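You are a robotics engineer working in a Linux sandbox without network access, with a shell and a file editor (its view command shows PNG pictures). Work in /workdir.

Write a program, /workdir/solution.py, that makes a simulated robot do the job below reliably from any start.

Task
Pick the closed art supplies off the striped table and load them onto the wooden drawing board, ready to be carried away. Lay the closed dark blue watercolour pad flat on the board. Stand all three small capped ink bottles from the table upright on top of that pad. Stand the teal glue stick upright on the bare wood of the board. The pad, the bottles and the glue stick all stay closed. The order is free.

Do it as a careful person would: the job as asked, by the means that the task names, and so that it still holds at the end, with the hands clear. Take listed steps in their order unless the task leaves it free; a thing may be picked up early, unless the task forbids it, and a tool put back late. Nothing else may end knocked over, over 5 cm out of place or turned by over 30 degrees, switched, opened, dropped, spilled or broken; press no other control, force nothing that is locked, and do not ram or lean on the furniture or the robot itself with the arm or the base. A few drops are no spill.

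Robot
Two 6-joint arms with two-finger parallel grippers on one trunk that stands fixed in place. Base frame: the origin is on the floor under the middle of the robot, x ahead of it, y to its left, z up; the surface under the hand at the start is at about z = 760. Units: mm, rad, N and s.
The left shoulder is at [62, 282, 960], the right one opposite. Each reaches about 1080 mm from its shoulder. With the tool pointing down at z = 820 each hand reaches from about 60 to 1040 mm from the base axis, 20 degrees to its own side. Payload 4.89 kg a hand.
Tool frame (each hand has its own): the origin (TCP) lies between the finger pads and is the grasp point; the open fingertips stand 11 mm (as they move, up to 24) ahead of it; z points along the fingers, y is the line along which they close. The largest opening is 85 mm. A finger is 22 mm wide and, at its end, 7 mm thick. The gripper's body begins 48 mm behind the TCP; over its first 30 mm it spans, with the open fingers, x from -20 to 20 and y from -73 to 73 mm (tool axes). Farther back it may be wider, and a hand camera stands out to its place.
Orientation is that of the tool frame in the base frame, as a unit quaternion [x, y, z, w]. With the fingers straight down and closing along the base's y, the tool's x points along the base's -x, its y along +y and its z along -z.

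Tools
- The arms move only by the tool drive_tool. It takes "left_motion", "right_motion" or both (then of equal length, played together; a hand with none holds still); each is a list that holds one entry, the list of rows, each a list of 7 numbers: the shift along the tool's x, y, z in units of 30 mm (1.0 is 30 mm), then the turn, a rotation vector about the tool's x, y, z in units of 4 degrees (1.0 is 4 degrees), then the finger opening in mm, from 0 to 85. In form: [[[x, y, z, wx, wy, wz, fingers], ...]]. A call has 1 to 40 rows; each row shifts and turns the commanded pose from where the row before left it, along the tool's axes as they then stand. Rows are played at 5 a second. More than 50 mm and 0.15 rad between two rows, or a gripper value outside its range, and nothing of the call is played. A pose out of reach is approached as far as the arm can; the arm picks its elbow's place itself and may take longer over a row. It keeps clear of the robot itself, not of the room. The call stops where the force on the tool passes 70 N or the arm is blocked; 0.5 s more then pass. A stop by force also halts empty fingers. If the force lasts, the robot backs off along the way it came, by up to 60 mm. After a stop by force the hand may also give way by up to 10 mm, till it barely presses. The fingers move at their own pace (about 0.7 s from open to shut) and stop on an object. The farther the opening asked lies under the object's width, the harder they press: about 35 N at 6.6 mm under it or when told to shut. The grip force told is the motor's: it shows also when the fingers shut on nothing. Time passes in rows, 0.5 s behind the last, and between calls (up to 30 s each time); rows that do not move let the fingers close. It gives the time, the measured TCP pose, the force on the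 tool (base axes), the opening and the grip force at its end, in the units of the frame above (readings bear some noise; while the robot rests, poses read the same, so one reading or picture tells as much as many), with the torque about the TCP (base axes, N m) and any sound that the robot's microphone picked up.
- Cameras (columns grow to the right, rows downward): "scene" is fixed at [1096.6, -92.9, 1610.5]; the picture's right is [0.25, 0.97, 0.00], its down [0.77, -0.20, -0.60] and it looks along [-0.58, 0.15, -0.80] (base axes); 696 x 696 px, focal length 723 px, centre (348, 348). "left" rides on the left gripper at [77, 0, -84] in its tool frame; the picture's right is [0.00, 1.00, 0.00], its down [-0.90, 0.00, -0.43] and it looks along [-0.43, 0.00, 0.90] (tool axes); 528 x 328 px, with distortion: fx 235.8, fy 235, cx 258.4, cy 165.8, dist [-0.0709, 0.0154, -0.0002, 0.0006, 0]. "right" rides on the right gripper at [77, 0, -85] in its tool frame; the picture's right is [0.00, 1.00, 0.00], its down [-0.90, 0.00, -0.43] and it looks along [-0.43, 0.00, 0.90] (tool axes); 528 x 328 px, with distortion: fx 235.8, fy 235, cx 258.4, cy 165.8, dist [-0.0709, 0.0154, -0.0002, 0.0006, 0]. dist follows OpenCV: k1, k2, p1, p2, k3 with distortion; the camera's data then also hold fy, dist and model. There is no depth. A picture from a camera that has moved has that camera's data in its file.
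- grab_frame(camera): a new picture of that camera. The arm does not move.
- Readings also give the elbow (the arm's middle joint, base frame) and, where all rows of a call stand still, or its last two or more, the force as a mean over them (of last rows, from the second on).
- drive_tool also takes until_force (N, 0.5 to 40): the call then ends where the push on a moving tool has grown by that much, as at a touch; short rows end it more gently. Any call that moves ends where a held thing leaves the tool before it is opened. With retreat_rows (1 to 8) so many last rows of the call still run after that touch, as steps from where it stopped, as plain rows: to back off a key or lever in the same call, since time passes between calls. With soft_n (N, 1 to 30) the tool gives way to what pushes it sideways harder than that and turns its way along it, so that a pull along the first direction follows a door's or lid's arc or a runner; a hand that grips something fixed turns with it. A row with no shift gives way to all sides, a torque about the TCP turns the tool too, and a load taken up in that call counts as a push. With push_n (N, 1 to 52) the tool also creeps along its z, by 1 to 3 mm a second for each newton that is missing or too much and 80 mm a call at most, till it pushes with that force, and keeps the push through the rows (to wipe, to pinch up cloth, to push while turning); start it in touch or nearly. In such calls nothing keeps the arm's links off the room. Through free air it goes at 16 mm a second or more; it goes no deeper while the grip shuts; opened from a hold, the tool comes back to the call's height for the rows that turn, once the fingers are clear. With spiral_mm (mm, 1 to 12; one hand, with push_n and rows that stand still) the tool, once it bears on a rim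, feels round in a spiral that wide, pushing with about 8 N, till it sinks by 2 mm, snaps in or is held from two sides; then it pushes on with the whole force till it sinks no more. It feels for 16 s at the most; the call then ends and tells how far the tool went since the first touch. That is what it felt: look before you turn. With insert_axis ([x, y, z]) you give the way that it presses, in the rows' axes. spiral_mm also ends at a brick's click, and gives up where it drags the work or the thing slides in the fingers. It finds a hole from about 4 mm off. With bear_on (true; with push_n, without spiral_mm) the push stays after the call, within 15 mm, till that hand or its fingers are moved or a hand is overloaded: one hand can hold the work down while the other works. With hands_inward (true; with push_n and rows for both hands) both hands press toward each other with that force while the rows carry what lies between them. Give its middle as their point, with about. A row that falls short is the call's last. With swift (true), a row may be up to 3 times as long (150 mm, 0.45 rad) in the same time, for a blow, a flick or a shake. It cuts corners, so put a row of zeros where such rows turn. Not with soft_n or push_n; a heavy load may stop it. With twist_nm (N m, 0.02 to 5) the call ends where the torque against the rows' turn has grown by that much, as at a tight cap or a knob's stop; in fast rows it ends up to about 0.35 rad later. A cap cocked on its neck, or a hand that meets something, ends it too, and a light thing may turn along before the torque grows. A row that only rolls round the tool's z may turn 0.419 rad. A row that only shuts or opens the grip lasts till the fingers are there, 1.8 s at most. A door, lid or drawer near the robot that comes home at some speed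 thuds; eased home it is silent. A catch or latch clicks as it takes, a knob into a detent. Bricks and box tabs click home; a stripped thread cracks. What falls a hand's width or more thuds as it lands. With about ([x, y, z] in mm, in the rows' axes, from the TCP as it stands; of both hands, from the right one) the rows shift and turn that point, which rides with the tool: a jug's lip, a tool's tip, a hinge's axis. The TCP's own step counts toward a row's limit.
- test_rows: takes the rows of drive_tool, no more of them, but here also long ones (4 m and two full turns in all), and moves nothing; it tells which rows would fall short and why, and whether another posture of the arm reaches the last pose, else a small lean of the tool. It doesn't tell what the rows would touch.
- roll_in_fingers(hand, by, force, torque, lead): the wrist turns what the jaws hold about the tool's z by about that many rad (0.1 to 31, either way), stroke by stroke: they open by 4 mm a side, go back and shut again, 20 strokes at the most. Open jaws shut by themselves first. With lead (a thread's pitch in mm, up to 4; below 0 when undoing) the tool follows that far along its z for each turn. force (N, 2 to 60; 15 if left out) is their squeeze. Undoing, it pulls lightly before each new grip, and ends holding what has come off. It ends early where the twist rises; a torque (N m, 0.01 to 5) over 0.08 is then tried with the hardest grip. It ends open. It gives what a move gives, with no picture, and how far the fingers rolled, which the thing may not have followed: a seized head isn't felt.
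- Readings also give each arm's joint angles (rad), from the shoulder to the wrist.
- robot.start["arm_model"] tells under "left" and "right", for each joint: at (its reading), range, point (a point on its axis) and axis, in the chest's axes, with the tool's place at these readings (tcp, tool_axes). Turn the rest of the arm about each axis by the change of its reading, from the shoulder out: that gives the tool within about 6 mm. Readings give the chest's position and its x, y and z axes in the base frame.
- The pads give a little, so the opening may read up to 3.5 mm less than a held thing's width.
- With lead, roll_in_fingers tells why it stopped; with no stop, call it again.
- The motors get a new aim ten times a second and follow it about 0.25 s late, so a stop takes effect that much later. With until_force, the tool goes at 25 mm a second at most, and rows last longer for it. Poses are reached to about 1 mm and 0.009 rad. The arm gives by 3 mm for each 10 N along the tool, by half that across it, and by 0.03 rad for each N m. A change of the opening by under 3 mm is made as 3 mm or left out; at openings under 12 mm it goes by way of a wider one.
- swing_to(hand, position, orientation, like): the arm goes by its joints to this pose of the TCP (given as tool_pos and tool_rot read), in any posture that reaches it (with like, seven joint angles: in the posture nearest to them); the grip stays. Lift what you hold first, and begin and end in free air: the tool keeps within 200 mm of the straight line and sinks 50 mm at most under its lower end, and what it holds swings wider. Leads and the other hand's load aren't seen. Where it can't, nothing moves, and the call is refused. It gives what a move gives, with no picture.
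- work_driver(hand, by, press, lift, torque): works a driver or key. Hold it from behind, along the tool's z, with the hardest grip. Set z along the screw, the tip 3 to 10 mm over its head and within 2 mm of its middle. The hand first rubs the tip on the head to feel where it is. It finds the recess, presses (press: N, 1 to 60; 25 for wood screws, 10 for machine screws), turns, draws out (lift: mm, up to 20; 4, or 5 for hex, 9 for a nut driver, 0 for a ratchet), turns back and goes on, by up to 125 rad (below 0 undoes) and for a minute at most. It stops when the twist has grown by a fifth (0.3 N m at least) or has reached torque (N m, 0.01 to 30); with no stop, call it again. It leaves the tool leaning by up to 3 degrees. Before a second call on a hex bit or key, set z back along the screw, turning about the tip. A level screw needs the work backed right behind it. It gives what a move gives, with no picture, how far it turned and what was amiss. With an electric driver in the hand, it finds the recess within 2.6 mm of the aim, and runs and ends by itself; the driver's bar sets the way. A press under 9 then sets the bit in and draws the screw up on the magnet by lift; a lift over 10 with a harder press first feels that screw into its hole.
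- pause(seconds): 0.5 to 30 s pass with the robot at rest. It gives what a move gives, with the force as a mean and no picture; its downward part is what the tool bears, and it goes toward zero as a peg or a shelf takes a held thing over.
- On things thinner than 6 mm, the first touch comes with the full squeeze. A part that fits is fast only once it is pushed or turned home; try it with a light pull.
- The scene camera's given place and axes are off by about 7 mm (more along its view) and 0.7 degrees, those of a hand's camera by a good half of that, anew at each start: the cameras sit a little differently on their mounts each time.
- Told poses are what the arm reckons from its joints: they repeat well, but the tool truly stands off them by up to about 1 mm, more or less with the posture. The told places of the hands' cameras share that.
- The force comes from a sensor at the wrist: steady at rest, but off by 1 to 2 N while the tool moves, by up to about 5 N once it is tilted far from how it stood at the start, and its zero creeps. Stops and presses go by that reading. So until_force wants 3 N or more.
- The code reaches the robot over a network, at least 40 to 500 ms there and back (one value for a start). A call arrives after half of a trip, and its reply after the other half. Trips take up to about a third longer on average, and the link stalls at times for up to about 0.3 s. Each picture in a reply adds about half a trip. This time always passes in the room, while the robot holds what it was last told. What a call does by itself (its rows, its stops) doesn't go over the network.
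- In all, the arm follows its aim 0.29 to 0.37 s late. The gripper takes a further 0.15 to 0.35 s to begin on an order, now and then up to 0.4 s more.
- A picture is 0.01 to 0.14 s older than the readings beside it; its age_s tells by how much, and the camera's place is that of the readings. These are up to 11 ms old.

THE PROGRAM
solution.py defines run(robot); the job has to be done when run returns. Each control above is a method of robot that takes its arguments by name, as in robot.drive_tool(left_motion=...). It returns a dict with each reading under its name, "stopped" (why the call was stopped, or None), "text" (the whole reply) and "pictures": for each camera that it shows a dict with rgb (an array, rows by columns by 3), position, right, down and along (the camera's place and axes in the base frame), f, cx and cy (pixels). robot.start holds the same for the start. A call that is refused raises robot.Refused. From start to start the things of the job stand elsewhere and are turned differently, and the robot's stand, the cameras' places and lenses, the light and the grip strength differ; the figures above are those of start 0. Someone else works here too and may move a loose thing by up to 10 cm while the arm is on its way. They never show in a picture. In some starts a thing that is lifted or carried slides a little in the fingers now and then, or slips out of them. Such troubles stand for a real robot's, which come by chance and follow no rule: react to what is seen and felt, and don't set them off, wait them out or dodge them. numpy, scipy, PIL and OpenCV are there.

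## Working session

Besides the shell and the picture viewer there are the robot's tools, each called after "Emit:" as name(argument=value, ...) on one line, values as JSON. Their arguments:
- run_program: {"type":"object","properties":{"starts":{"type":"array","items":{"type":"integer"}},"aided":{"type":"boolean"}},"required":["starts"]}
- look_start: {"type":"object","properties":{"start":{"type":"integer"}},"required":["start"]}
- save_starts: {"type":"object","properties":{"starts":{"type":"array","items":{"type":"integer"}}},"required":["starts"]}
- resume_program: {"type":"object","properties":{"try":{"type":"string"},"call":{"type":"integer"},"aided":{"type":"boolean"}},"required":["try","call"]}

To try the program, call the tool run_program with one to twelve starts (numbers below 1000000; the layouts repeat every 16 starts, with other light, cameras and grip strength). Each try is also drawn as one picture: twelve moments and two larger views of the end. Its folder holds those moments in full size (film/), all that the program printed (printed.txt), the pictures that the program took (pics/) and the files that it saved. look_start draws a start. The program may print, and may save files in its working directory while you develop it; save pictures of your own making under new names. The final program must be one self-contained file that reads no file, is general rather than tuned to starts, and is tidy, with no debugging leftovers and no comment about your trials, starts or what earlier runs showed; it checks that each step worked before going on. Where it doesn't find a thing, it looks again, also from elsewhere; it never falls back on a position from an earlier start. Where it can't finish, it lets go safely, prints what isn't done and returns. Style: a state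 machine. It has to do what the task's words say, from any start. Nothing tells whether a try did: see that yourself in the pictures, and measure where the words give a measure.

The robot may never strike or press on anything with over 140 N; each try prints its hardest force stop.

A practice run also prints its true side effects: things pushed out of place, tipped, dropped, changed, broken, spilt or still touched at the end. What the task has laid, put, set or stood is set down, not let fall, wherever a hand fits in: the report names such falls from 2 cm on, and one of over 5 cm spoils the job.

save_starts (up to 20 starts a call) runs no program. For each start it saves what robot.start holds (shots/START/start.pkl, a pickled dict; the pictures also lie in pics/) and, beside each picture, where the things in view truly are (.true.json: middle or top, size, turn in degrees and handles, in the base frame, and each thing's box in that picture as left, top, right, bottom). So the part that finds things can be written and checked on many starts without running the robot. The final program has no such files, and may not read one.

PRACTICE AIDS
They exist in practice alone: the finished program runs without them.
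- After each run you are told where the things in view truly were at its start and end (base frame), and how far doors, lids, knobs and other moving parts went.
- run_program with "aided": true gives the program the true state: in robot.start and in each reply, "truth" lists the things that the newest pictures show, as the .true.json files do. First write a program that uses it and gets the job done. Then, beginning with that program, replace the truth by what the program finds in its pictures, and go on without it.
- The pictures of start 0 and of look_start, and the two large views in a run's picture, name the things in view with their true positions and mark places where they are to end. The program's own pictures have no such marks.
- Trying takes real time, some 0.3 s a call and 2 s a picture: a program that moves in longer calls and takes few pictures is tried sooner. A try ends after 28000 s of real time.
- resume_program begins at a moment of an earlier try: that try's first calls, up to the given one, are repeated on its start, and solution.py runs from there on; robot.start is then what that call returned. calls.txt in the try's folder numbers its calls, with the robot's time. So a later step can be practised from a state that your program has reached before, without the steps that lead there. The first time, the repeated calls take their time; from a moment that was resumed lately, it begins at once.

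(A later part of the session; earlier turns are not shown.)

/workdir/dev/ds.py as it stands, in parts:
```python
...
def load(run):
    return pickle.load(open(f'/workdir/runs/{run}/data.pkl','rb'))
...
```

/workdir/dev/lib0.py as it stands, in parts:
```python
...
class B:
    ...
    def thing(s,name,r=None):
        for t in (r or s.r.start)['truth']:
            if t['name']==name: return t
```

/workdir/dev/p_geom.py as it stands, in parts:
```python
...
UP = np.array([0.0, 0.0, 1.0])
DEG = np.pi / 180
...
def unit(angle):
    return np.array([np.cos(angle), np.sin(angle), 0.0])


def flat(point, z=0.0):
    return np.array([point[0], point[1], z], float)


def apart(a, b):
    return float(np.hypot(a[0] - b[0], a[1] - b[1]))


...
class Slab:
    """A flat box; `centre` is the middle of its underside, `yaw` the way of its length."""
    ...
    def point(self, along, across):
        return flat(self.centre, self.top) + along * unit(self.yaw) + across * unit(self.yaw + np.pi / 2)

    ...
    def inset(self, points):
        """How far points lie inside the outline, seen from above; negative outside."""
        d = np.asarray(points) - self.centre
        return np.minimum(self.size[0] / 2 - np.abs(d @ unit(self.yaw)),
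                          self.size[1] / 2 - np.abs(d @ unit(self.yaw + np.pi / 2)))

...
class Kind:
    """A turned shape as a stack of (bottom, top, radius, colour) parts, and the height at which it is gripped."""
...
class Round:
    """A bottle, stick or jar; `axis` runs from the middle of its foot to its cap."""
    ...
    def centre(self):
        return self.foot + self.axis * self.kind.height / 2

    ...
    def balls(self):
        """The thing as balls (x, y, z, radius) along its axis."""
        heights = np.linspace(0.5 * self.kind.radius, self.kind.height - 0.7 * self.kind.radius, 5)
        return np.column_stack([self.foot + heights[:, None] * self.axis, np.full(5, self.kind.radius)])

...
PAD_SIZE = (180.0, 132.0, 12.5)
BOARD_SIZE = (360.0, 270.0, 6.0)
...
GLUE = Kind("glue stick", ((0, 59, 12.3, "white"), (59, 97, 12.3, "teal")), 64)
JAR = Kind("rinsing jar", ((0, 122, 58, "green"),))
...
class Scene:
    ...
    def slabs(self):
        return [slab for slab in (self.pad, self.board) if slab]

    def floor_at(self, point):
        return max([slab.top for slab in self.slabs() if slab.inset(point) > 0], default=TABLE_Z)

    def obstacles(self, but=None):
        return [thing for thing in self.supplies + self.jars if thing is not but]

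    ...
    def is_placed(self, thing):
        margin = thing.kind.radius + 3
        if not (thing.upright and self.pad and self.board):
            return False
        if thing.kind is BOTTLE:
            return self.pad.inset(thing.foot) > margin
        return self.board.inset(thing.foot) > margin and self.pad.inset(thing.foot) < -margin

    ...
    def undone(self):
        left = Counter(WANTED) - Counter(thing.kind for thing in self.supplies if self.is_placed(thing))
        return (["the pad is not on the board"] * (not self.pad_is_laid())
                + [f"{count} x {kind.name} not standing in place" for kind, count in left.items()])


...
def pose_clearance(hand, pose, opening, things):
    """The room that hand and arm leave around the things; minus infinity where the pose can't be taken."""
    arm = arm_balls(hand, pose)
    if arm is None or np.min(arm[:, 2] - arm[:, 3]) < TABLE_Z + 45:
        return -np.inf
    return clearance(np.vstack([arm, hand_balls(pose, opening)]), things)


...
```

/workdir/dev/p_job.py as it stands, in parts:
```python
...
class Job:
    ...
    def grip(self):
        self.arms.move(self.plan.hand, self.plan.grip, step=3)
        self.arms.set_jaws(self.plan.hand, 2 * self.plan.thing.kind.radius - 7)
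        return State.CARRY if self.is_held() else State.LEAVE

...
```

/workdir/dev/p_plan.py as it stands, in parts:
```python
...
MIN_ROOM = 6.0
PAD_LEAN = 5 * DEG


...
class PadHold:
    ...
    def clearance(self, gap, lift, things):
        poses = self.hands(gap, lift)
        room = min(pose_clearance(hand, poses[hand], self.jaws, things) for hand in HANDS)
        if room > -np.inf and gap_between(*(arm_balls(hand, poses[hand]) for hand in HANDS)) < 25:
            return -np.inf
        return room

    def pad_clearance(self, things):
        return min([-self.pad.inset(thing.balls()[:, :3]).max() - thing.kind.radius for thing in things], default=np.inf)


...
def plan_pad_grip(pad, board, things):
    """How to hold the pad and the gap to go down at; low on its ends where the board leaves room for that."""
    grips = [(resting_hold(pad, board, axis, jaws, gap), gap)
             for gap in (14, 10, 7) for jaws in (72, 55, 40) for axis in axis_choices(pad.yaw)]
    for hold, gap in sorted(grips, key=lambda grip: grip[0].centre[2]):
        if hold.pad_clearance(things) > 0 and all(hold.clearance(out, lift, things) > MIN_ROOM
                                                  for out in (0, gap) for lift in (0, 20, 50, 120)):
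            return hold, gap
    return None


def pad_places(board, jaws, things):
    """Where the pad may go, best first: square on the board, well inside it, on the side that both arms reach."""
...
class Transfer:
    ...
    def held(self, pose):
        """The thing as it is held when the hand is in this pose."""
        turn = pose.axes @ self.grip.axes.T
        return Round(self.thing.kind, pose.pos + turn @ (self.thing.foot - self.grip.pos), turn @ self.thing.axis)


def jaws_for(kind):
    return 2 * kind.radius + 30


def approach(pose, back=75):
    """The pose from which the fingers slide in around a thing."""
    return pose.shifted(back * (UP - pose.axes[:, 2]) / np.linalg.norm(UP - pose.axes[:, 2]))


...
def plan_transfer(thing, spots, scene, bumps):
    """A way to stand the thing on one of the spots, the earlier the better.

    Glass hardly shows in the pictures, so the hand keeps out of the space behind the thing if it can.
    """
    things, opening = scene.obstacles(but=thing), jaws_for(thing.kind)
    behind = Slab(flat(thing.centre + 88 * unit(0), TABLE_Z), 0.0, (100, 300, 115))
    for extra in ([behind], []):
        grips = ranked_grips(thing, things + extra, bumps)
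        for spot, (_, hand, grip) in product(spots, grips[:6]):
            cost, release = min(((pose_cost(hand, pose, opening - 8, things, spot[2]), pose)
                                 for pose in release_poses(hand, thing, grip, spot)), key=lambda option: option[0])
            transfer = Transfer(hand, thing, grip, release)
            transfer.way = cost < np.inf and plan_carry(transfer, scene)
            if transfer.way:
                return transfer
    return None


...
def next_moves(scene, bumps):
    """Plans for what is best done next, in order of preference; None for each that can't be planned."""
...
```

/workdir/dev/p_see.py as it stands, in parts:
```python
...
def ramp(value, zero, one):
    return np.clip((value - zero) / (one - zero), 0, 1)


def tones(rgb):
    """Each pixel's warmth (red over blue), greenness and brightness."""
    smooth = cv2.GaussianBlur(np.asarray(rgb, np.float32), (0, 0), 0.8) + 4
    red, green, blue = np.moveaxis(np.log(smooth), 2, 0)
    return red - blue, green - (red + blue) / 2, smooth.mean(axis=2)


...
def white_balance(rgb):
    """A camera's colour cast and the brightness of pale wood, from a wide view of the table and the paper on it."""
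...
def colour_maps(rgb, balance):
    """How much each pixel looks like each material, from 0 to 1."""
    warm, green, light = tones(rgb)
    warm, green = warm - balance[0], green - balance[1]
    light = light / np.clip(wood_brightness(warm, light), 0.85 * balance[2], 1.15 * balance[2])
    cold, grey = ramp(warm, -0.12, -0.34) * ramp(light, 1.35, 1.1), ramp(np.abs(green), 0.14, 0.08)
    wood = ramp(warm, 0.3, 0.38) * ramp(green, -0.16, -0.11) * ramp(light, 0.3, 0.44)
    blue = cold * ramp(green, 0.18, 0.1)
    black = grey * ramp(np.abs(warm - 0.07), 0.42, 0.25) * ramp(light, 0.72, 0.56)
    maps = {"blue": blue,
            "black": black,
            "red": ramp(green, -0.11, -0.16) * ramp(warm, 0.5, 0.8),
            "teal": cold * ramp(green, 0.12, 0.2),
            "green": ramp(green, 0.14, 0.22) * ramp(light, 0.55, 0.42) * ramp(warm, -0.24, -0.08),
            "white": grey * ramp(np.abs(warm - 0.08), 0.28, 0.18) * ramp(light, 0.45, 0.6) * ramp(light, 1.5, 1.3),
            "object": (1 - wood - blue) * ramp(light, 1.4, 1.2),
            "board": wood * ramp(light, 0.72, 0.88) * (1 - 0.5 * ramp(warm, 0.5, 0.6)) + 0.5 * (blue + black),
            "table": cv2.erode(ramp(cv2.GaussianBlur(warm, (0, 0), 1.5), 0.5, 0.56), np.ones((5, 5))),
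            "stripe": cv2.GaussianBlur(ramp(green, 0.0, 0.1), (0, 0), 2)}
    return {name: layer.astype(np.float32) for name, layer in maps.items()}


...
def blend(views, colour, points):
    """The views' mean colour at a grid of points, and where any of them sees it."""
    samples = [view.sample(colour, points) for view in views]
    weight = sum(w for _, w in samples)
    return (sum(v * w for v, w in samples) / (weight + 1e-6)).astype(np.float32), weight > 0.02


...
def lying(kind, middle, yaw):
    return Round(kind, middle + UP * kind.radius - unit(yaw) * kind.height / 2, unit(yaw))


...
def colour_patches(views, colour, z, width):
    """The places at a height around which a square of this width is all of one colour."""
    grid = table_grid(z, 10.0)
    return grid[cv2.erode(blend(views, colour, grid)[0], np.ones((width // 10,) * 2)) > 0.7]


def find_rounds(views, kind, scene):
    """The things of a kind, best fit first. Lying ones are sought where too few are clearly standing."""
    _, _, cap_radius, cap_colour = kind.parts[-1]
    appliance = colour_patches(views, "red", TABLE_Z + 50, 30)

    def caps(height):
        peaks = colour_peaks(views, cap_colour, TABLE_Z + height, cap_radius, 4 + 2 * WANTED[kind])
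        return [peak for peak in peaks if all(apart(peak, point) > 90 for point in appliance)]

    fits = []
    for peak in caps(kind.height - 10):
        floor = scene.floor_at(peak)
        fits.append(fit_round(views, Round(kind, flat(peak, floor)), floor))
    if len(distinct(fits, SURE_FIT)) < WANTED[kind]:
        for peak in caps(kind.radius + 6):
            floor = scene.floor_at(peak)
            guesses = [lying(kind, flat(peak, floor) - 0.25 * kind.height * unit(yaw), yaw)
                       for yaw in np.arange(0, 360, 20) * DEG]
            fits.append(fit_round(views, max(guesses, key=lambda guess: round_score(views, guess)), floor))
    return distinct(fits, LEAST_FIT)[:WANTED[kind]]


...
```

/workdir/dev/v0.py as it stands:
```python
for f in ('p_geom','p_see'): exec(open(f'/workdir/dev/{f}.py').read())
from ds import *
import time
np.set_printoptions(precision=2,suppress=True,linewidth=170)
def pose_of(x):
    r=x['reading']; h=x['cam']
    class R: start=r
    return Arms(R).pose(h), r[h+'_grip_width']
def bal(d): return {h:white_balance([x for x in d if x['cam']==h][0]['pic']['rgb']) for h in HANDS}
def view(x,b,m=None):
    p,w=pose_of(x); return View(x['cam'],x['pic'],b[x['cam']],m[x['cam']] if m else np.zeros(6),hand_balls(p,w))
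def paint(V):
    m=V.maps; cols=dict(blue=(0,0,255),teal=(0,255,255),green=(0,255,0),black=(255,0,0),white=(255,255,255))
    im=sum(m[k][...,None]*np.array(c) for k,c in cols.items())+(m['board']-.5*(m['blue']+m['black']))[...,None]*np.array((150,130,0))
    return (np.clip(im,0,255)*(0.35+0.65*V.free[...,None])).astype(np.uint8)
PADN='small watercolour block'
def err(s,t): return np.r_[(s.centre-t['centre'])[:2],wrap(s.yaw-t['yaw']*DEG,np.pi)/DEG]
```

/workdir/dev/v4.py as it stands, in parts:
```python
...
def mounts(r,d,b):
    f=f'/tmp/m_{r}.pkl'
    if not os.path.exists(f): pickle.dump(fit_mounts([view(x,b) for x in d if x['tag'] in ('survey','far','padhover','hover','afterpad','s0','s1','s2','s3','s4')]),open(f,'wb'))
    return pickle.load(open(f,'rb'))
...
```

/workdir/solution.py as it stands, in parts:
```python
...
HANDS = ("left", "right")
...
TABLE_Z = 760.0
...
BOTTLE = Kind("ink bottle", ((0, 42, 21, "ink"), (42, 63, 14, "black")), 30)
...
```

View /tmp/a.png

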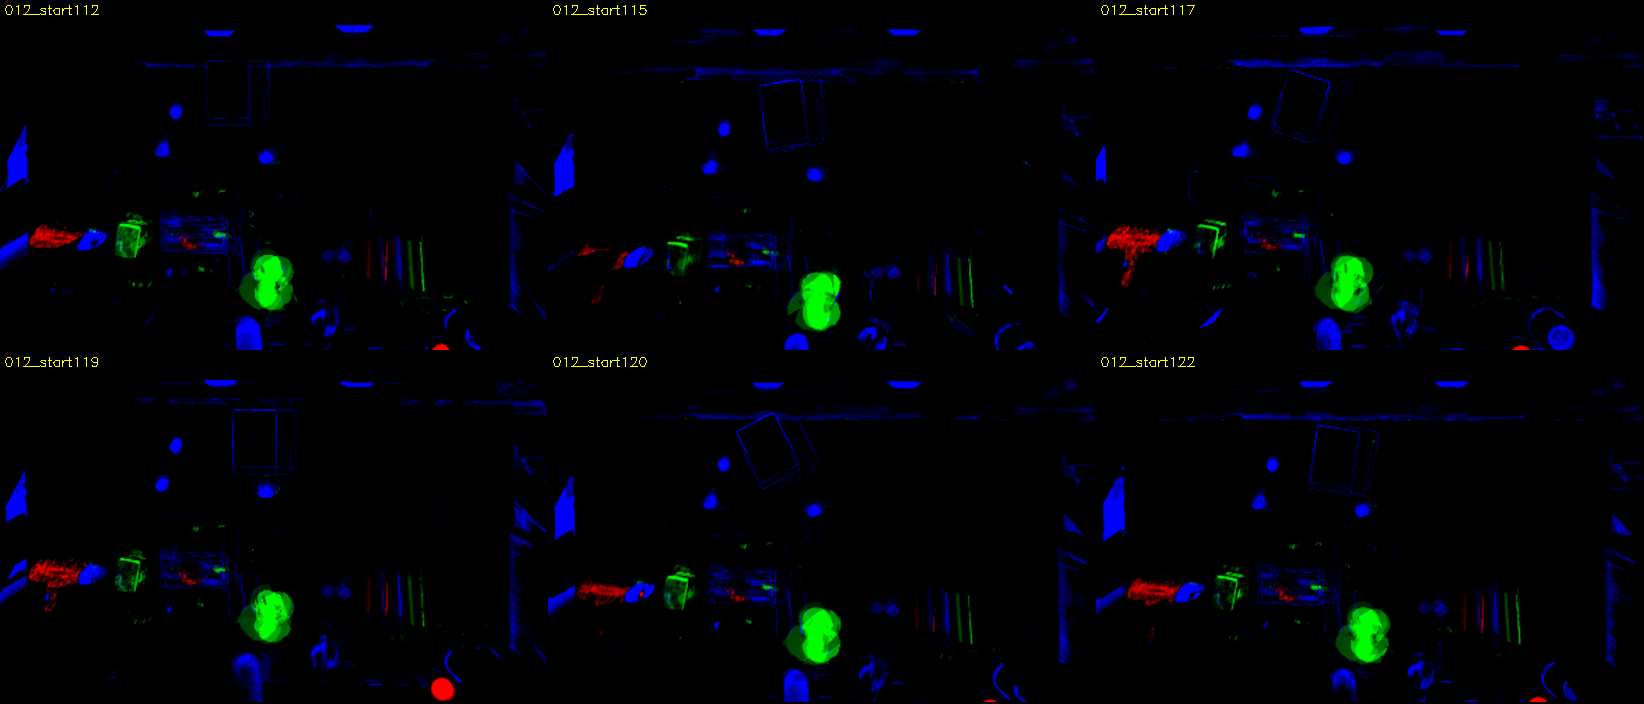

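```bash
cd /workdir/dev; cat > v6.py <<'EOF'
exec(open('v4.py').read().split("if __name__")[0])
for r in CAL:
    d=load(r); b={h:white_balance(d[2+i]['pic']['rgb']) for i,h in enumerate(HANDS)}; m=mounts(r,d,b); V=[view(x,b,m) for x in d][:6]
    for v,x in zip(V,d):
        w,g,l=tones(x['pic']['rgb']); v.maps['g']=(g-b[x['cam']][1]).astype(np.float32); v.maps['w']=(w-b[x['cam']][0]).astype(np.float32)
    off=np.array(d[-1]['known']['blue ink bottle']['centre'])-[700,0,791]
    x,y=np.meshgrid(np.arange(925,965,4.),np.arange(-660,-580,4.)); P=np.stack([x,y,x*0+810],-1)+off
    x,y=np.meshgrid(np.arange(500,640,4.),np.arange(-600,-330,4.)); Q=np.stack([x,y,x*0+760],-1)+off
    x,y=np.meshgrid(np.arange(500,740,4.),np.arange(620,720,4.)); Q2=np.stack([x,y,x*0+760],-1)+off
    print(r,'dryer',np.percentile(blend(V,'g',P)[0],[10,50,90]),np.percentile(blend(V,'w',P)[0],[10,50,90]),'table',np.percentile(blend(V,'g',Q)[0],[0.5,5,20]),np.percentile(blend(V,'w',Q)[0],[50,95]),np.percentile(blend(V,'g',Q2)[0],[0.5,5,20]))
EOF
python v6.py
```

```text
012_start112 dryer [-0.15 -0.13  0.  ] [0.   0.9  1.01] table [-0.05 -0.04 -0.02] [0.64 0.88] [-0.03 -0.02 -0.02]
012_start115 dryer [0. 0. 0.] [0. 0. 0.] table [-0.04 -0.03 -0.01] [0.64 0.88] [-0.03 -0.02 -0.01]
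012_start117 dryer [-0.16 -0.14 -0.12] [0.69 0.89 0.98] table [-0.05 -0.04 -0.02] [0.62 0.84] [-0.03 -0.02 -0.02]
012_start119 dryer [-0.15 -0.13 -0.11] [0.66 0.9  0.98] table [-0.05 -0.04 -0.02] [0.63 0.87] [-0.03 -0.03 -0.02]
012_start120 dryer [-0.15 -0.12 -0.11] [0.75 0.94 1.03] table [-0.04 -0.03 -0.01] [0.66 0.9 ] [-0.02 -0.01 -0.01]
012_start122 dryer [-0.15 -0.13 -0.11] [0.69 0.92 1.01] table [-0.05 -0.04 -0.02] [0.65 0.88] [-0.04 -0.03 -0.02]
012_start125 dryer [-0.15 -0.13  0.  ] [0.   0.77 0.99] table [-0.04 -0.04 -0.02] [0.63 0.88] [-0.03 -0.02 -0.02]
012_start126 dryer [-0.15 -0.14 -0.11] [0.71 0.94 1.03] table [-0.05 -0.04 -0.01] [0.66 0.89] [-0.03 -0.02 -0.01]
```

```bash
cd /workdir/dev; python - <<'EOF'
s=open('p_see.py').read()
s=s.replace('''"red": ramp(green, -0.11, -0.16) * ramp(warm, 0.5, 0.8),''','''"red": cv2.erode(ramp(cv2.GaussianBlur(green, (0, 0), 1.0), -0.06, -0.1) * (warm > 0.4), np.ones((7, 7))),''')
s=s.replace('''    appliance = colour_patches(views, "red", TABLE_Z + 50, 30)
''','''    appliance = colour_patches(views, "red", TABLE_Z + 50, 10) if kind is BOTTLE else []
''')
open('p_see.py','w').write(s)
EOF
python v5.py
cat > v6.py <<'EOF'
exec(open('v4.py').read().split("if __name__")[0])
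for r in CAL+SURV:
    d=load(r); b=bal(d); V=[view(x,b) for x in d][:6]
    off=np.array(d[-1]['known']['blue ink bottle']['centre'])-[700,0,791]
    P=colour_patches(V,'red',810,10)-off
    n=np.array([apart(p,[945,-522]) for p in P]+[999]); print(r,len(P),(n<90).sum(),n.min().round(),P[n[:-1]>250][:,:2].astype(int).tolist()[:6])
EOF
python v6.py
```

```text
112 pad [ 0. -1.  0.] board [-1.  0. -0.] [1, 1, 2, 0] ['0.74 0.70 0.65 0.24 0.19', '0.75 0.19 0.18'] jar 2 450 1.0
  all pad [-2. -1.  0.] board [-1.  0. -0.] [1, 1, 1, 0] ['0.76 0.67 0.66 0.19 0.12', '0.76 0.21 0.20'] jar 2 452 1.4
115 pad [-1.  0. -0.] board [-0.  2. -0.] [1, 2, 1, 2] ['0.76 0.67 0.67 0.28 0.27', '0.66 0.13 0.07'] jar 2 450 1.0
  all pad [-0.  0. -0.] board [-0.  2. -0.] [1, 2, 0, 3] ['0.77 0.67 0.64 0.22 0.17', '0.71 0.19 0.17'] jar 2 444 1.5
117 pad [ 1.  1. -0.] board [ 0. -1.  0.] [1, 4, 3, 1] ['0.77 0.70 0.69 0.29 0.26', '0.69 0.17 0.14'] jar 2 531 1.2
  all pad [ 2.  0. -0.] board [ 0. -1.  1.] [1, 2, 1, 2] ['0.76 0.70 0.66 0.27 0.15', '0.74 0.16 0.14'] jar 2 527 1.5
119 pad [-1.  0.  0.] board [-2. -0. -0.] [1, 2, 4, 2] ['0.75 0.69 0.62 0.30 0.25', '0.74 0.18 0.15'] jar 2 545 1.2
  all pad [-1.  1.  0.] board [-2. -0. -0.] [2, 2, 3, 2] ['0.75 0.69 0.66 0.30 0.20', '0.76 0.19 0.17'] jar 2 554 1.6
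120 pad [ 2. -1.  0.] board [ 2.  0. -0.] [2, 2, 2, 2] ['0.73 0.66 0.64 0.23 0.22', '0.72 0.19 0.18'] jar 2 522 1.0
  all pad [ 2. -1. -0.] board [ 2.  0. -0.] [2, 2, 0, 2] ['0.75 0.65 0.64 0.23 0.20', '0.73 0.21 0.20'] jar 2 522 1.5
122 pad [ 1. -0. -0.] board [ 1.  0. -0.] [2, 3, 1, 1] ['0.73 0.67 0.66 0.25 0.24', '0.71 0.18 0.18'] jar 2 520 1.1
  all pad [ 2. -1. -0.] board [ 1. -0. -0.] [1, 1, 1, 3] ['0.76 0.67 0.64 0.25 0.19', '0.74 0.20 0.19'] jar 2 527 1.6
125 pad [-3. -2.  0.] board [-2.  0.  0.] [1, 1, 2, 1] ['0.74 0.71 0.62 0.23 0.22', '0.74 0.19 0.10'] jar 2 546 1.0
  all pad [-3. -2.  0.] board [-2.  0.  0.] [1, 1, 2, 1] ['0.74 0.67 0.64 0.22 0.17', '0.74 0.22 0.16'] jar 2 541 1.5
126 pad [-2.  0.  0.] board [-2.  0.  0.] [0, 1, 3, 0] ['0.72 0.64 0.63 0.30 0.19', '0.75 0.18 0.17'] jar 2 497 1.2
  all pad [-2.  0.  0.] board [-2.  0.  0.] [1, 3, 1, 0] ['0.74 0.63 0.61 0.27 0.20', '0.76 0.20 0.18'] jar 2 491 1.5
0 pad [-4. -1. -0.] board [-4. -2. -0.] [3, 5, 4, 5] ['0.57 0.46 0.38 0.35L 0.28L', '0.64 0.17 0.13'] jar [[-35.0, -43.0], [-167.0, -403.0]] 468 1.0
3 pad [ 1.  1. -0.] board [ 1.  4. -0.] [4, 8, 7, 3] ['0.66 0.57 0.55 0.23 0.21', '0.62 0.17 0.14'] jar [[-65.0, -15.0], [-157.0, -395.0]] 457 0.7
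5 pad [ 5. -8. -0.] board [  3. -10.  -0.] [11, 461, 7, 7] ['0.47 0.37L 0.36 0.36L 0.30', '0.50 0.32L 0.30L'] jar [[-39.0, -5.0]] 465 1.3
10 pad [ 6.  1. -1.] board [ 7.  3. -1.] [7, 7, 6, 9] ['0.77 0.63 0.61 0.30 0.23', '0.65 0.19 0.13'] jar [[-27.0, -19.0], [-159.0, -391.0]] 553 0.6
13 pad [-4.  2.  0.] board [-2.  0.  0.] [3, 2, 4, 23] ['0.73 0.67 0.58 0.37 0.24', '0.46L 0.32L 0.18'] jar [[-19.0, -49.0]] 583 0.8
22 pad [-2. -0. -0.] board [ 1. -3. -0.] [3, 3, 4, 3] ['0.67 0.50 0.46 0.30L 0.29', '0.60 0.22 0.19'] jar [[-145.0, -413.0]] 554 1.0
24 pad [-2. -1.  0.] board [-3. -0. -0.] [3, 3, 11, 2] ['0.60 0.49 0.46 0.37L 0.28L', '0.55 0.29L 0.26L'] jar [[-31.0, -31.0], [-159.0, -399.0]] 555 1.4
012_start112 71 33 32.0 [[1240, 500]]
012_start115 45 11 38.0 []
012_start117 76 48 19.0 [[1240, 490], [1240, 500], [1240, 510]]
012_start119 79 35 28.0 [[1240, 490], [1250, 480], [1250, 490], [1250, 500], [1260, 480], [1260, 490]]
012_start120 64 33 28.0 []
012_start122 66 44 19.0 []
012_start125 72 36 31.0 [[1240, 500]]
012_start126 69 33 28.0 [[1240, 490], [1240, 500], [1240, 510]]
011_start96 74 43 23.0 []
011_start97 93 45 23.0 [[1250, 500], [1250, 510], [1260, 490], [1260, 500], [1260, 510], [1260, 520]]
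011_start98 77 43 28.0 []
011_start100 78 37 28.0 []
011_start102 93 35 28.0 [[1250, 520], [1260, 520], [1260, 530], [1270, 480], [1270, 490], [1270, 500]]
011_start103 93 50 19.0 [[1260, 480], [1260, 490], [1260, 500], [1260, 510], [1270, 480], [1270, 490]]
011_start104 72 46 23.0 []
011_start105 96 40 28.0 [[1250, 490], [1250, 500], [1250, 510], [1250, 520], [1260, 480], [1260, 490]]
011_start107 81 31 41.0 [[1260, 490], [1260, 500], [1260, 510], [1260, 520], [1270, 480], [1270, 490]]
011_start108 78 34 32.0 []
011_start110 75 36 28.0 []
011_start111 70 38 23.0 []
```

```bash
cd /workdir/dev; cat > t_plan.py <<'EOF'
import sys,json,time
exec(open('/workdir/dev/p_geom.py').read()+open('/workdir/dev/p_see.py').read()+open('/workdir/dev/p_plan.py').read())
np.set_printoptions(precision=0,suppress=True)
def layout(s):
    T={}
    for c in ['scene','right','left']:
        for t in json.load(open(f'/workdir/shots/{s}/pics/000_{c}.true.json'))['things']: T[t['name']]=t
    off=np.array(T['blue ink bottle']['centre'])-[700,0,791]
    pad=Slab(flat(T['small watercolour block']['centre'],760),T['small watercolour block']['yaw']*DEG,PAD_SIZE)
    board=Slab(flat(T['drawing board']['centre'],760),T['drawing board']['yaw']*DEG,BOARD_SIZE)
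    bs=[Round(BOTTLE,flat(T[c+' ink bottle']['centre'],760)) for c in('blue','red','green')]
    glue=Round(GLUE,flat(T['glue stick']['centre'],760))
    jars=[Round(JAR,off+[1045,11,760]),Round(JAR,off+[915,-380,760])]
    bare=[off+[x,y,760] for x in range(490,760,30) for y in range(-520,700,30)]+[off+[x,y,760] for x in range(760,940,30) for y in range(150,480,30)]
    return Scene(board,pad,bs+[glue],jars,bare),Round(Kind('j',((0,110,42,''),)),off+[1150,170,760])
def play(sc,glass,verbose=True):
    out=[]
    for n in range(12):
        if not sc.undone(): return True,out
        t0=time.time(); p=next(filter(None,next_moves(sc,[])),None); dt=time.time()-t0
        if not p: return False,out+['STUCK']
        if isinstance(p,PadMove):
            out.append(f'pad ax{p.start.axis/DEG:.0f}>{p.end.axis/DEG:.0f} j{p.start.jaws} g{p.gap} f{p.start.centre[2]-760:.0f} z{p.way[0].centre[2]-760:.0f} {dt:.1f}s'); sc.pad=p.end.pad
        else:
            h=p.held(p.release); assert h.axis[2]>.999
            gl=min(pose_clearance(p.hand,q,jaws_for(h.kind),[glass]) for q in (p.grip,approach(p.grip,30),approach(p.grip)))
            z=p.way[0].pos[2]-p.grip.pos[2]+p.thing.floor-760; bow=apart(p.way[0].pos,p.way[1].pos)+apart(p.way[1].pos,p.way[2].pos)-apart(p.way[0].pos,p.way[2].pos)
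            p.thing.foot,p.thing.axis=h.foot,UP.copy()
            out.append(f"{h.kind.name[0]}{'' if sc.is_placed(p.thing) else ' PARK'} {p.hand[0]} l{p.grip.lean/DEG:.0f} z{z:.0f}{'b' if bow>1 else ''}{f' glass{gl:.0f}' if gl<40 else ''} {dt:.1f}s")
    return False,out
if __name__=='__main__':
  for s in range(16):
    sc,g=layout(s); ok,o=play(sc,g); print(s,ok,' | '.join(o))
EOF
python t_plan.py
```

```text
0 True pad ax0>85 j72 g14 f0 z24 0.0s | i l l25 z36 0.2s | i r l25 z36 0.2s | i r l25 z36 0.1s | g l l0 z36 0.1s
1 True pad ax100>86 j72 g14 f0 z24 0.0s | i l l25 z36 0.2s | i r l25 z36 0.2s | i r l25 z36 0.2s | g l l15 z36 0.2s
2 True pad ax104>90 j72 g14 f0 z24 0.0s | i l l25 z36 0.2s | i r l25 z36 0.2s | i r l25 z36 0.2s | g l l0 z36 0.1s
3 True pad ax8>57 j72 g14 f0 z45 0.0s | i l l25 z36 0.2s | i r l25 z36 0.2s | i r l25 z36 0.1s | g l l35 z36 0.1s
4 True pad ax66>95 j72 g14 f0 z24 0.0s | i l l25 z36 0.2s | i r l25 z36 0.2s | i r l25 z36 0.1s | g l l15 z36 0.1s
5 True pad ax162>87 j72 g14 f0 z24 0.0s | i r l25 z36 0.2s | i r l25 z36 0.2s | i r l25 z36 0.1s | g l l35 z36 0.1s
6 True pad ax-4>80 j72 g14 f0 z24 0.0s | i l l25 z36 0.2s | i r l25 z36 0.2s | i r l25 z36 0.2s | g l l0 z36 0.1s
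7 True pad ax-1>98 j72 g7 f0 z45 0.1s | i l l25 z36 0.2s | i r l25 z36 0.2s | i r l25 z36 0.1s | g l l35 z36 glass24 0.1s
8 True pad ax27>93 j72 g14 f0 z24 0.0s | i l l25 z36 0.2s | i r l25 z36 0.2s | i r l25 z36 0.1s | g r l15 z36 0.2s
9 True pad ax0>92 j72 g14 f0 z24 0.0s | i l l25 z36 0.2s | i r l25 z36 0.2s | i r l25 z36 0.1s | g l l0 z36 0.1s
10 True pad ax-9>93 j72 g14 f0 z45 0.1s | i l l25 z36 0.2s | i r l25 z36 0.2s | i r l25 z36 0.1s | g l l35 z36 glass24 0.1s
11 True pad ax116>79 j72 g14 f0 z24 0.0s | i r l25 z36 0.2s | i r l25 z36 0.2s | i r l25 z36 0.1s | g l l0 z36 0.1s
12 True pad ax89>89 j72 g14 f0 z24 0.0s | i l l25 z36 0.2s | i r l25 z36 0.2s | i r l25 z36 0.1s | g l l15 z36 0.1s
13 True pad ax155>85 j72 g14 f0 z24 0.1s | i l l25 z36 0.2s | i r l25 z36 0.2s | i r l25 z36 0.2s | g l l15 z36 0.2s
14 True pad ax139>99 j72 g14 f0 z24 0.0s | i l l25 z36 0.2s | i r l25 z36 0.2s | i r l25 z36 0.1s | g l l15 z36 0.1s
15 True pad ax-10>79 j72 g14 f0 z45 0.1s | i l l25 z36 0.2s | i r l25 z36 0.2s | i r l25 z36 0.2s | g l l0 z36 0.1s
```

```bash
cd /workdir/dev; python - <<'EOF'
s=open('p_plan.py').read()
s=s.replace('''PAD_LEAN = 5 * DEG
''','''PAD_ROOM = 10.0
PAD_LEAN = 5 * DEG
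BACK_OF_TABLE = 900.0
''')
s=s.replace('''        if hold.pad_clearance(things) > 0 and all(hold.clearance(out, lift, things) > MIN_ROOM
                                                  for out in (0, gap) for lift in (0, 20, 50, 120)):''','''        if hold.pad_clearance(things) > PAD_ROOM and all(hold.clearance(out, lift, things) > PAD_ROOM
                                                         for out in (0, gap) for lift in (0, 20, 50, 120)):''')
s=s.replace("for gap in (14, 10, 7) for jaws in (72, 55, 40)","for gap in (14, 9) for jaws in (72, 55)")
s=s.replace('''    Glass hardly shows in the pictures, so the hand keeps out of the space behind the thing if it can.
''','''    The glassware at the back of the table hardly shows in pictures, so there the hand keeps to the near side.
''')
s=s.replace("    for extra in ([behind], []):","    for extra in ([behind], []) if thing.centre[0] > BACK_OF_TABLE else ([],):")
open('p_plan.py','w').write(s)
EOF
python t_plan.py
cat > t_plan2.py <<'EOF'
exec(open('t_plan.py').read().split("if __name__")[0])
rng=np.random.default_rng(0); from collections import Counter as C
mode=sys.argv[1]; bad=0; N=int(sys.argv[2]); parks=0
for k in range(N):
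    sc,g=layout(k%16)
    for _ in range(500):
        d=rng.uniform(30,100)*unit(rng.uniform(0,7))
        if mode=='pad':
            p=Slab(sc.pad.centre+d,sc.pad.yaw+rng.normal()*.15,PAD_SIZE)
            if p.centre[0]>470 and sc.board.inset(np.array([p.point(a,b) for a in np.linspace(-90,90,9) for b in np.linspace(-66,66,9)])).max()<-4 and all(p.inset(t.centre)<-26 for t in sc.supplies): sc.pad=p; break
        else:
            i=rng.integers(4); t=sc.supplies[i]
            if mode=='lie':
                sc.pad=next(pad_places(sc.board,72,sc.obstacles())).pad
                c=t.foot+(sc.pad.centre-t.foot)*rng.uniform(0,1)+d*.5; n=lying(t.kind,flat(c,sc.floor_at(c)),rng.uniform(0,7))
            else: n=Round(t.kind,t.foot+d)
            if n.centre[0]<1090 and clearance(n.balls(),sc.obstacles(but=t)+[g])>5 and (mode=='lie' or all(s.inset(n.centre)<-25 for s in sc.slabs())): sc.supplies[i]=n; break
    ok,o=play(sc,g); parks+=any('PARK' in x for x in o)
    if not ok or k<6: print(k%16,ok,' | '.join(o), '' if mode=='pad' else (n.kind.name,n.centre,round(n.yaw/DEG)))
    bad+=not ok
print(mode,'bad',bad,'of',N,'parks',parks)
EOF
for m in pad move lie; do python t_plan2.py $m 96; done
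```

```text
0 True pad ax0>85 j72 g14 f0 z24 0.0s | i l l0 z36 0.3s | i r l0 z36 0.3s | i r l0 z36 0.2s | g l l0 z36 0.2s
1 True pad ax100>86 j72 g14 f0 z24 0.0s | i l l0 z36 0.3s | i r l0 z36 0.3s | i r l0 z36 0.3s | g l l0 z36 0.3s
2 True pad ax104>90 j72 g14 f0 z24 0.0s | i l l0 z36 0.3s | i r l0 z36 0.3s | i r l0 z36 0.3s | g l l0 z36 0.2s
3 True pad ax8>57 j72 g14 f0 z45 0.0s | i l l0 z36 0.3s | i r l0 z36 0.3s | i r l0 z36 0.2s | g l l35 z36 0.1s
4 True pad ax66>95 j72 g14 f0 z24 0.0s | i l l0 z36 0.3s | i l l0 z36 0.3s | i r l0 z36 0.2s | g l l15 z36 0.1s
5 True pad ax162>87 j72 g14 f0 z24 0.0s | i r l0 z36 0.3s | i r l0 z36 0.3s | i r l0 z36 0.2s | g l l35 z36 0.1s
6 True pad ax-4>80 j72 g14 f0 z24 0.0s | i l l0 z36 0.3s | i r l0 z36 0.3s | i r l0 z36 0.3s | g l l0 z36 0.2s
7 True i PARK l l0 z36 0.4s | pad ax-1>98 j72 g14 f0 z24 0.0s | i r l0 z36 0.3s | i r l0 z36 0.3s | i r l0 z36 0.3s | g l l35 z36 glass24 0.1s
8 True pad ax27>93 j72 g14 f0 z24 0.0s | i r l0 z36 0.2s | i r l0 z36 0.3s | i r l0 z36 0.3s | g l l0 z36 0.3s
9 True pad ax0>92 j55 g14 f0 z24 0.0s | i l l0 z36 0.3s | i r l0 z36 0.3s | i r l0 z36 0.3s | g l l0 z36 0.2s
10 True pad ax-9>93 j55 g14 f0 z45 0.2s | i l l0 z36 0.3s | i l l0 z36 0.3s | i r l15 z36 0.3s | g l l35 z36 glass24 0.1s
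11 True pad ax116>79 j72 g14 f0 z24 0.0s | i r l0 z36 0.3s | i r l0 z36 0.3s | i r l0 z36 0.2s | g l l0 z36 0.2s
12 True pad ax89>89 j72 g14 f0 z24 0.0s | i l l0 z36 0.3s | i l l0 z36 0.3s | i r l0 z36 0.2s | g l l15 z36 0.2s
13 True pad ax155>85 j72 g14 f0 z24 0.1s | i l l0 z36 0.3s | i l l0 z36 0.3s | i r l0 z36 0.3s | g l l0 z36 0.2s
14 True pad ax139>99 j72 g14 f0 z24 0.0s | i l l0 z36 0.3s | i l l0 z36 0.3s | i r l0 z36 0.3s | g l l15 z36 0.1s
15 True pad ax-10>79 j72 g14 f0 z45 0.1s | i l l0 z36 0.3s | i r l0 z36 0.3s | i r l0 z36 0.3s | g l l0 z36 0.2s
0 True pad ax6>85 j72 g14 f0 z24 0.0s | i l l0 z36 0.3s | i r l0 z36 0.3s | i r l0 z36 0.2s | g l l0 z36 0.2s 
1 True pad ax103>86 j72 g14 f0 z24 0.0s | i l l0 z36 0.3s | i r l0 z36 0.3s | i r l0 z36 0.3s | g l l0 z36 0.3s 
2 True i PARK r l0 z36 0.4s | pad ax101>90 j72 g14 f0 z24 0.0s | i l l0 z36 0.3s | i r l0 z36 0.3s | i r l0 z36 0.3s | g l l0 z36 0.2s 
3 True pad ax7>57 j72 g14 f0 z24 0.0s | i l l0 z36 0.3s | i r l0 z36 0.3s | i r l0 z36 0.2s | g l l35 z36 0.1s 
4 True pad ax69>95 j72 g14 f0 z24 0.0s | i l l0 z36 0.3s | i l l0 z36 0.3s | i r l0 z36 0.3s | g l l15 z36 0.1s 
5 True pad ax156>87 j72 g14 f0 z24 0.0s | i r l0 z36 0.3s | i r l0 z36 0.3s | i r l0 z36 0.2s | g l l35 z36 0.1s 
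pad bad 0 of 96 parks 41
0 True pad ax0>85 j72 g14 f0 z24 0.0s | i l l0 z36 0.3s | i r l0 z36 0.3s | i r l0 z36 0.2s | g l l0 z36 0.2s ('ink bottle', array([628., 250., 810.]), 0)
1 True pad ax100>86 j72 g14 f0 z24 0.0s | i l l0 z36 0.3s | i r l0 z36 0.3s | i r l0 z36 0.3s | g l l0 z36 0.3s ('glue stick', array([612., 388., 814.]), 0)
2 True pad ax104>90 j72 g14 f0 z24 0.0s | i l l0 z36 0.3s | i r l0 z36 0.3s | i r l0 z36 0.2s | g l l0 z36 0.2s ('ink bottle', array([469., 237., 810.]), 0)
3 True pad ax8>57 j72 g14 f0 z45 0.0s | i l l0 z36 0.3s | i r l0 z36 0.2s | i r l0 z36 0.2s | g l l35 z36 0.1s ('ink bottle', array([567., 192., 810.]), 0)
4 True pad ax66>95 j72 g14 f0 z24 0.0s | i l l0 z36 0.3s | i l l0 z36 0.3s | i r l0 z36 0.2s | g l l15 z36 0.1s ('glue stick', array([844., 225., 814.]), 0)
5 True pad ax162>87 j72 g14 f0 z24 0.0s | i r l0 z36 0.3s | i r l0 z36 0.3s | i r l0 z36 0.2s | g l l35 z36 0.1s ('ink bottle', array([516., 202., 810.]), 0)
move bad 0 of 96 parks 8
0 False i l l0 z36 0.3s | i r l0 z36 0.4s | g l l0 z36 0.4s | STUCK ('ink bottle', array([ 560., -217.,  781.]), -34)
1 False i r l0 z36b 0.7s | i r l0 z36b 0.5s | g l l0 z36 0.4s | STUCK ('ink bottle', array([546., 123., 787.]), -142)
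2 False i l l0 z36b 0.5s | i r l0 z36b 0.7s | g l l0 z36 0.4s | STUCK ('ink bottle', array([562., 186., 787.]), 13)
3 False i r l0 z36 0.4s | i r l15 z80b 1.1s | g l l35 z36 0.1s | STUCK ('ink bottle', array([649., 229., 800.]), -143)
4 False i l l0 z36 0.3s | i r l15 z36 0.4s | g l l15 z36 0.3s | STUCK ('ink bottle', array([ 555., -189.,  781.]), -91)
5 False i r l0 z36 0.5s | i r l0 z36b 0.5s | g l l35 z36 0.3s | STUCK ('ink bottle', array([623.,  -8., 781.]), 40)
7 False i l l0 z36 0.5s | i r l0 z36b 0.5s | g l l35 z36 glass24 0.3s | STUCK ('ink bottle', array([550., -28., 781.]), 124)
8 False i r l0 z36 0.5s | i r l0 z36 0.4s | g l l0 z36 0.5s | STUCK ('ink bottle', array([673.,  95., 781.]), -131)
10 False i l l0 z36 0.3s | i l l0 z36 0.5s | g l l35 z36 glass24 0.3s | STUCK ('ink bottle', array([ 671., -201.,  781.]), -26)
11 False i r l0 z36b 0.6s | i r l0 z36b 0.6s | g l l0 z36 0.3s | STUCK ('ink bottle', array([535., 156., 800.]), 23)
12 False i l l0 z36 0.3s | i l l0 z36 0.3s | i r l0 z36 0.3s | STUCK ('glue stick', array([612., 314., 778.]), 93)
13 False i l l0 z36 0.3s | i l l15 z36 0.5s | g l l0 z36 0.5s | STUCK ('ink bottle', array([556., -88., 781.]), 36)
14 False i l l0 z36 0.3s | i l l0 z36 0.3s | i r l0 z36 0.3s | STUCK ('glue stick', array([873., 311., 772.]), 18)
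15 False i l l0 z36b 0.5s | i r l0 z36b 0.7s | g l l0 z36 0.4s | STUCK ('ink bottle', array([626.,  97., 781.]), 12)
0 False i l l0 z36 0.5s | i r l0 z36 0.4s | g l l0 z36 0.4s | STUCK ('ink bottle', array([707.,  95., 787.]), -111)
1 False i r l0 z36 0.4s | i r l0 z36b 0.5s | g l l0 z36 0.5s | STUCK ('ink bottle', array([574., -19., 781.]), -56)
2 False i r l0 z36 0.5s | i r l0 z36b 0.5s | g l l0 z36 0.4s | STUCK ('ink bottle', array([588., 132., 781.]), -65)
3 False i l l0 z36 0.3s | i r l0 z36 0.3s | i r l0 z36 0.3s | STUCK ('glue stick', array([1030.,  170.,  772.]), -68)
5 False i r l0 z36 0.5s | i r l0 z36 0.4s | g l l35 z36 0.3s | STUCK ('ink bottle', array([568., 185., 800.]), -3)
6 False i l l0 z36 0.5s | i r l0 z36 0.5s | g l l0 z36 0.4s | STUCK ('ink bottle', array([530., 130., 787.]), 10)
7 False i r l0 z36b 0.6s | i r l0 z36b 0.5s | g l l35 z36 glass24 0.3s | STUCK ('ink bottle', array([548.,  98., 781.]), 13)
8 False i r l0 z36 0.4s | i r l0 z36 0.3s | g l l0 z36 0.4s | STUCK ('ink bottle', array([702.,  -7., 781.]), -72)
9 False i r l0 z36 0.3s | i r l0 z36b 0.5s | g l l0 z36 0.4s | STUCK ('ink bottle', array([567., -66., 781.]), 13)
10 False i l l0 z36 0.3s | i l l0 z36 0.5s | g l l35 z36 glass24 0.3s | STUCK ('ink bottle', array([663., -91., 781.]), 173)
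11 False i r l0 z36 0.5s | i r l0 z36b 0.5s | g l l0 z36 0.4s | STUCK ('ink bottle', array([584., -25., 781.]), 97)
12 False i l l0 z36 0.5s | i r l15 z36 0.4s | g l l15 z36 0.4s | STUCK ('ink bottle', array([648., 141., 781.]), -125)
13 False i l l0 z36 0.5s | i l l15 z36b 0.5s | g l l0 z36 0.4s | STUCK ('ink bottle', array([660., 215., 781.]), 116)
14 False i l l0 z36b 0.5s | i r l0 z36 0.3s | i r l15 z36b 0.6s | STUCK ('glue stick', array([590., 292., 791.]), 148)
15 False i l l0 z36 0.5s | i r l0 z36b 0.5s | g l l0 z36 0.3s | STUCK ('ink bottle', array([562., 163., 787.]), 58)
1 False i r l0 z36 0.5s | i r l0 z36 0.4s | g l l0 z36 0.4s | STUCK ('ink bottle', array([653.,  86., 781.]), 32)
3 False i l l0 z36 0.3s | i r l0 z36 0.5s | g l l35 z36 0.3s | STUCK ('ink bottle', array([728., -83., 781.]), 172)
4 False i l l0 z36 0.3s | i l l0 z36 0.5s | g l l15 z36 0.3s | STUCK ('ink bottle', array([ 698., -107.,  781.]), 108)
6 False i l l0 z36b 0.6s | i r l0 z36 0.3s | g l l0 z36 0.2s | STUCK ('ink bottle', array([564., 245., 800.]), -34)
7 False i r l0 z36 0.5s | i r l0 z36 0.5s | g l l35 z36 glass24 0.3s | STUCK ('ink bottle', array([514., 251., 800.]), -60)
8 False i r l0 z36b 0.5s | i r l0 z36b 0.6s | g l l0 z36 0.5s | STUCK ('ink bottle', array([576., 127., 781.]), -73)
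9 False i r l0 z80b 1.1s | i r l0 z36b 0.4s | g l l0 z36 0.3s | STUCK ('ink bottle', array([485., 172., 800.]), -135)
11 False i r l0 z36 0.3s | i r l0 z36 0.3s | g l l0 z36 0.4s | STUCK ('ink bottle', array([ 597., -384.,  781.]), -50)
13 False i l l0 z36 0.5s | i l l15 z36 0.5s | g l l0 z36 0.4s | STUCK ('ink bottle', array([562., 128., 781.]), 26)
14 False i l l0 z36 0.3s | i l l0 z36 0.5s | g l l15 z36 0.3s | STUCK ('ink bottle', array([ 640., -198.,  781.]), 156)
15 False i l l0 z36 0.3s | i r l0 z36 0.3s | g l l0 z36 0.4s | STUCK ('ink bottle', array([ 676., -220.,  781.]), 158)
0 False i l l0 z36 0.5s | i r l0 z36b 0.5s | g l l0 z36 0.4s | STUCK ('ink bottle', array([612.,  73., 781.]), 7)
1 False i l l0 z36 0.3s | i r l0 z36 0.3s | i r l0 z36 0.3s | STUCK ('glue stick', array([782., 187., 772.]), -12)
2 False i r l0 z36b 0.7s | i r l0 z36b 0.5s | g l l0 z36 0.4s | STUCK ('ink bottle', array([527., 199., 787.]), 128)
3 False i r l15 z36b 0.6s | i r l0 z36b 0.5s | g l l35 z36 0.3s | STUCK ('ink bottle', array([643., 109., 787.]), -43)
4 False i l l0 z36b 0.5s | i r l15 z36b 0.4s | g l l15 z36 0.3s | STUCK ('ink bottle', array([622., 155., 787.]), -164)
5 False i r l0 z36 0.5s | i r l0 z80b 1.6s | g l l35 z36 0.1s | STUCK ('ink bottle', array([559., 189., 800.]), -39)
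6 False i l l0 z36 0.3s | i r l0 z36 0.5s | g l l0 z36 0.4s | STUCK ('ink bottle', array([629., -76., 781.]), 131)
7 False i r l0 z36 0.5s | i r l0 z36 0.4s | g l l35 z36 glass24 0.3s | STUCK ('ink bottle', array([606.,  71., 781.]), -8)
8 False i r l0 z36 0.4s | i r l0 z36b 0.5s | g l l0 z36 0.5s | STUCK ('ink bottle', array([548., 141., 787.]), -39)
9 False i l l0 z36 0.3s | i r l0 z36 0.5s | g l l0 z36 0.4s | STUCK ('ink bottle', array([ 599., -143.,  781.]), 167)
10 False i l l0 z36 0.5s | i r l15 z36 0.5s | g l l35 z36 glass24 0.3s | STUCK ('ink bottle', array([677., 157., 781.]), 0)
11 False i r l0 z36 0.5s | i r l0 z50b 1.1s | g l l0 z36 0.5s | STUCK ('ink bottle', array([603.,  98., 787.]), -31)
12 False i l l0 z36 0.5s | i r l15 z36 0.5s | g l l15 z36 0.4s | STUCK ('ink bottle', array([670., 122., 781.]), 33)
13 False i l l0 z36b 0.5s | i l l0 z36b 0.5s | g l l0 z36 0.5s | STUCK ('ink bottle', array([542., 308., 800.]), -169)
14 False i l l0 z36 0.3s | i l l0 z36 0.3s | i r l0 z36 0.3s | STUCK ('glue stick', array([859., 239., 772.]), -52)
15 False i l l0 z36 0.3s | i r l0 z36 0.4s | g l l0 z36 0.4s | STUCK ('ink bottle', array([ 597., -153.,  781.]), -169)
0 False i l l0 z36 0.5s | i r l0 z36 0.4s | g l l0 z36 0.4s | STUCK ('ink bottle', array([587.,  13., 781.]), 49)
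1 False i l l0 z36b 0.5s | i r l0 z36b 0.5s | g l l0 z36 0.5s | STUCK ('ink bottle', array([539., 128., 787.]), -126)
3 False i l l0 z36 0.3s | i r l0 z36 0.5s | g l l35 z36 0.3s | STUCK ('ink bottle', array([ 718., -136.,  781.]), 69)
5 False i r l0 z36 0.5s | i r l0 z36 0.4s | g l l35 z36 0.3s | STUCK ('ink bottle', array([676., -30., 781.]), -14)
6 False i l l0 z36b 0.5s | i r l0 z36 0.5s | g l l0 z36 0.4s | STUCK ('ink bottle', array([546., 173., 800.]), 34)
7 False i l l0 z36 0.5s | i r l0 z36b 0.6s | g l l35 z36 glass24 0.3s | STUCK ('ink bottle', array([492., 103., 781.]), 146)
8 False i r l0 z36 0.5s | i r l0 z36 0.5s | g l l0 z36 0.5s | STUCK ('ink bottle', array([693.,  62., 781.]), -155)
9 False i l l0 z36b 0.6s | i r l0 z36b 0.7s | g l l0 z36 0.5s | STUCK ('ink bottle', array([526.,  94., 800.]), -137)
10 False i l l0 z36 0.4s | i l l0 z36 0.3s | i r l0 z36 0.3s | STUCK ('glue stick', array([1046.,  197.,  772.]), -74)
11 False i r l0 z36 0.3s | i r l0 z36 0.3s | g l l0 z36 0.5s | STUCK ('ink bottle', array([ 615., -350.,  781.]), 99)
12 False i l l0 z36 0.5s | i l l0 z36b 0.7s | g l l15 z36 0.3s | STUCK ('ink bottle', array([491., 339., 800.]), 10)
13 False i l l0 z36 0.3s | i l l0 z36 0.5s | g l l0 z36 0.4s | STUCK ('ink bottle', array([ 655., -181.,  781.]), 125)
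14 False i l l0 z36 0.3s | i l l0 z36 0.5s | g l l15 z36 0.3s | STUCK ('ink bottle', array([675., -91., 781.]), 96)
0 False i l l0 z36 0.3s | i r l0 z36 0.4s | g l l0 z36 0.4s | STUCK ('ink bottle', array([ 576., -185.,  781.]), 31)
1 False i l l0 z36 0.3s | i r l0 z36 0.5s | g l l0 z36 0.5s | STUCK ('ink bottle', array([ 505., -147.,  781.]), -60)
2 False i l l0 z36 0.3s | i r l0 z36 0.5s | g l l0 z36 0.4s | STUCK ('ink bottle', array([ 577., -204.,  781.]), 141)
3 False i l l0 z36 0.3s | i r l0 z36 0.3s | i r l0 z36 0.3s | STUCK ('glue stick', array([925., 171., 772.]), 19)
4 False i l l0 z36b 0.8s | i r l15 z80 1.2s | g l l15 z36 0.3s | STUCK ('ink bottle', array([677., 217., 800.]), 157)
5 False i r l0 z36b 0.5s | i r l0 z36 0.5s | g l l35 z36 0.3s | STUCK ('ink bottle', array([593., 101., 800.]), -56)
6 False i l l0 z36b 0.5s | i r l0 z36b 0.7s | g l l0 z36 0.4s | STUCK ('ink bottle', array([633., 146., 800.]), 72)
8 False i r l0 z36 0.3s | i r l0 z36b 0.5s | g l l0 z36 0.6s | STUCK ('ink bottle', array([ 608., -228.,  781.]), 130)
9 False i l l0 z36 0.4s | i r l0 z36 0.5s | g l l0 z36 0.4s | STUCK ('ink bottle', array([ 501., -136.,  781.]), -125)
13 False i l l0 z36 0.5s | i l l0 z36b 0.6s | g l l0 z36 0.5s | STUCK ('ink bottle', array([599., 157., 781.]), -55)
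14 False i l l0 z36 0.3s | i l l0 z36b 0.6s | g l l15 z36 0.3s | STUCK ('ink bottle', array([619., -66., 781.]), -114)
lie bad 80 of 96 parks 16
```

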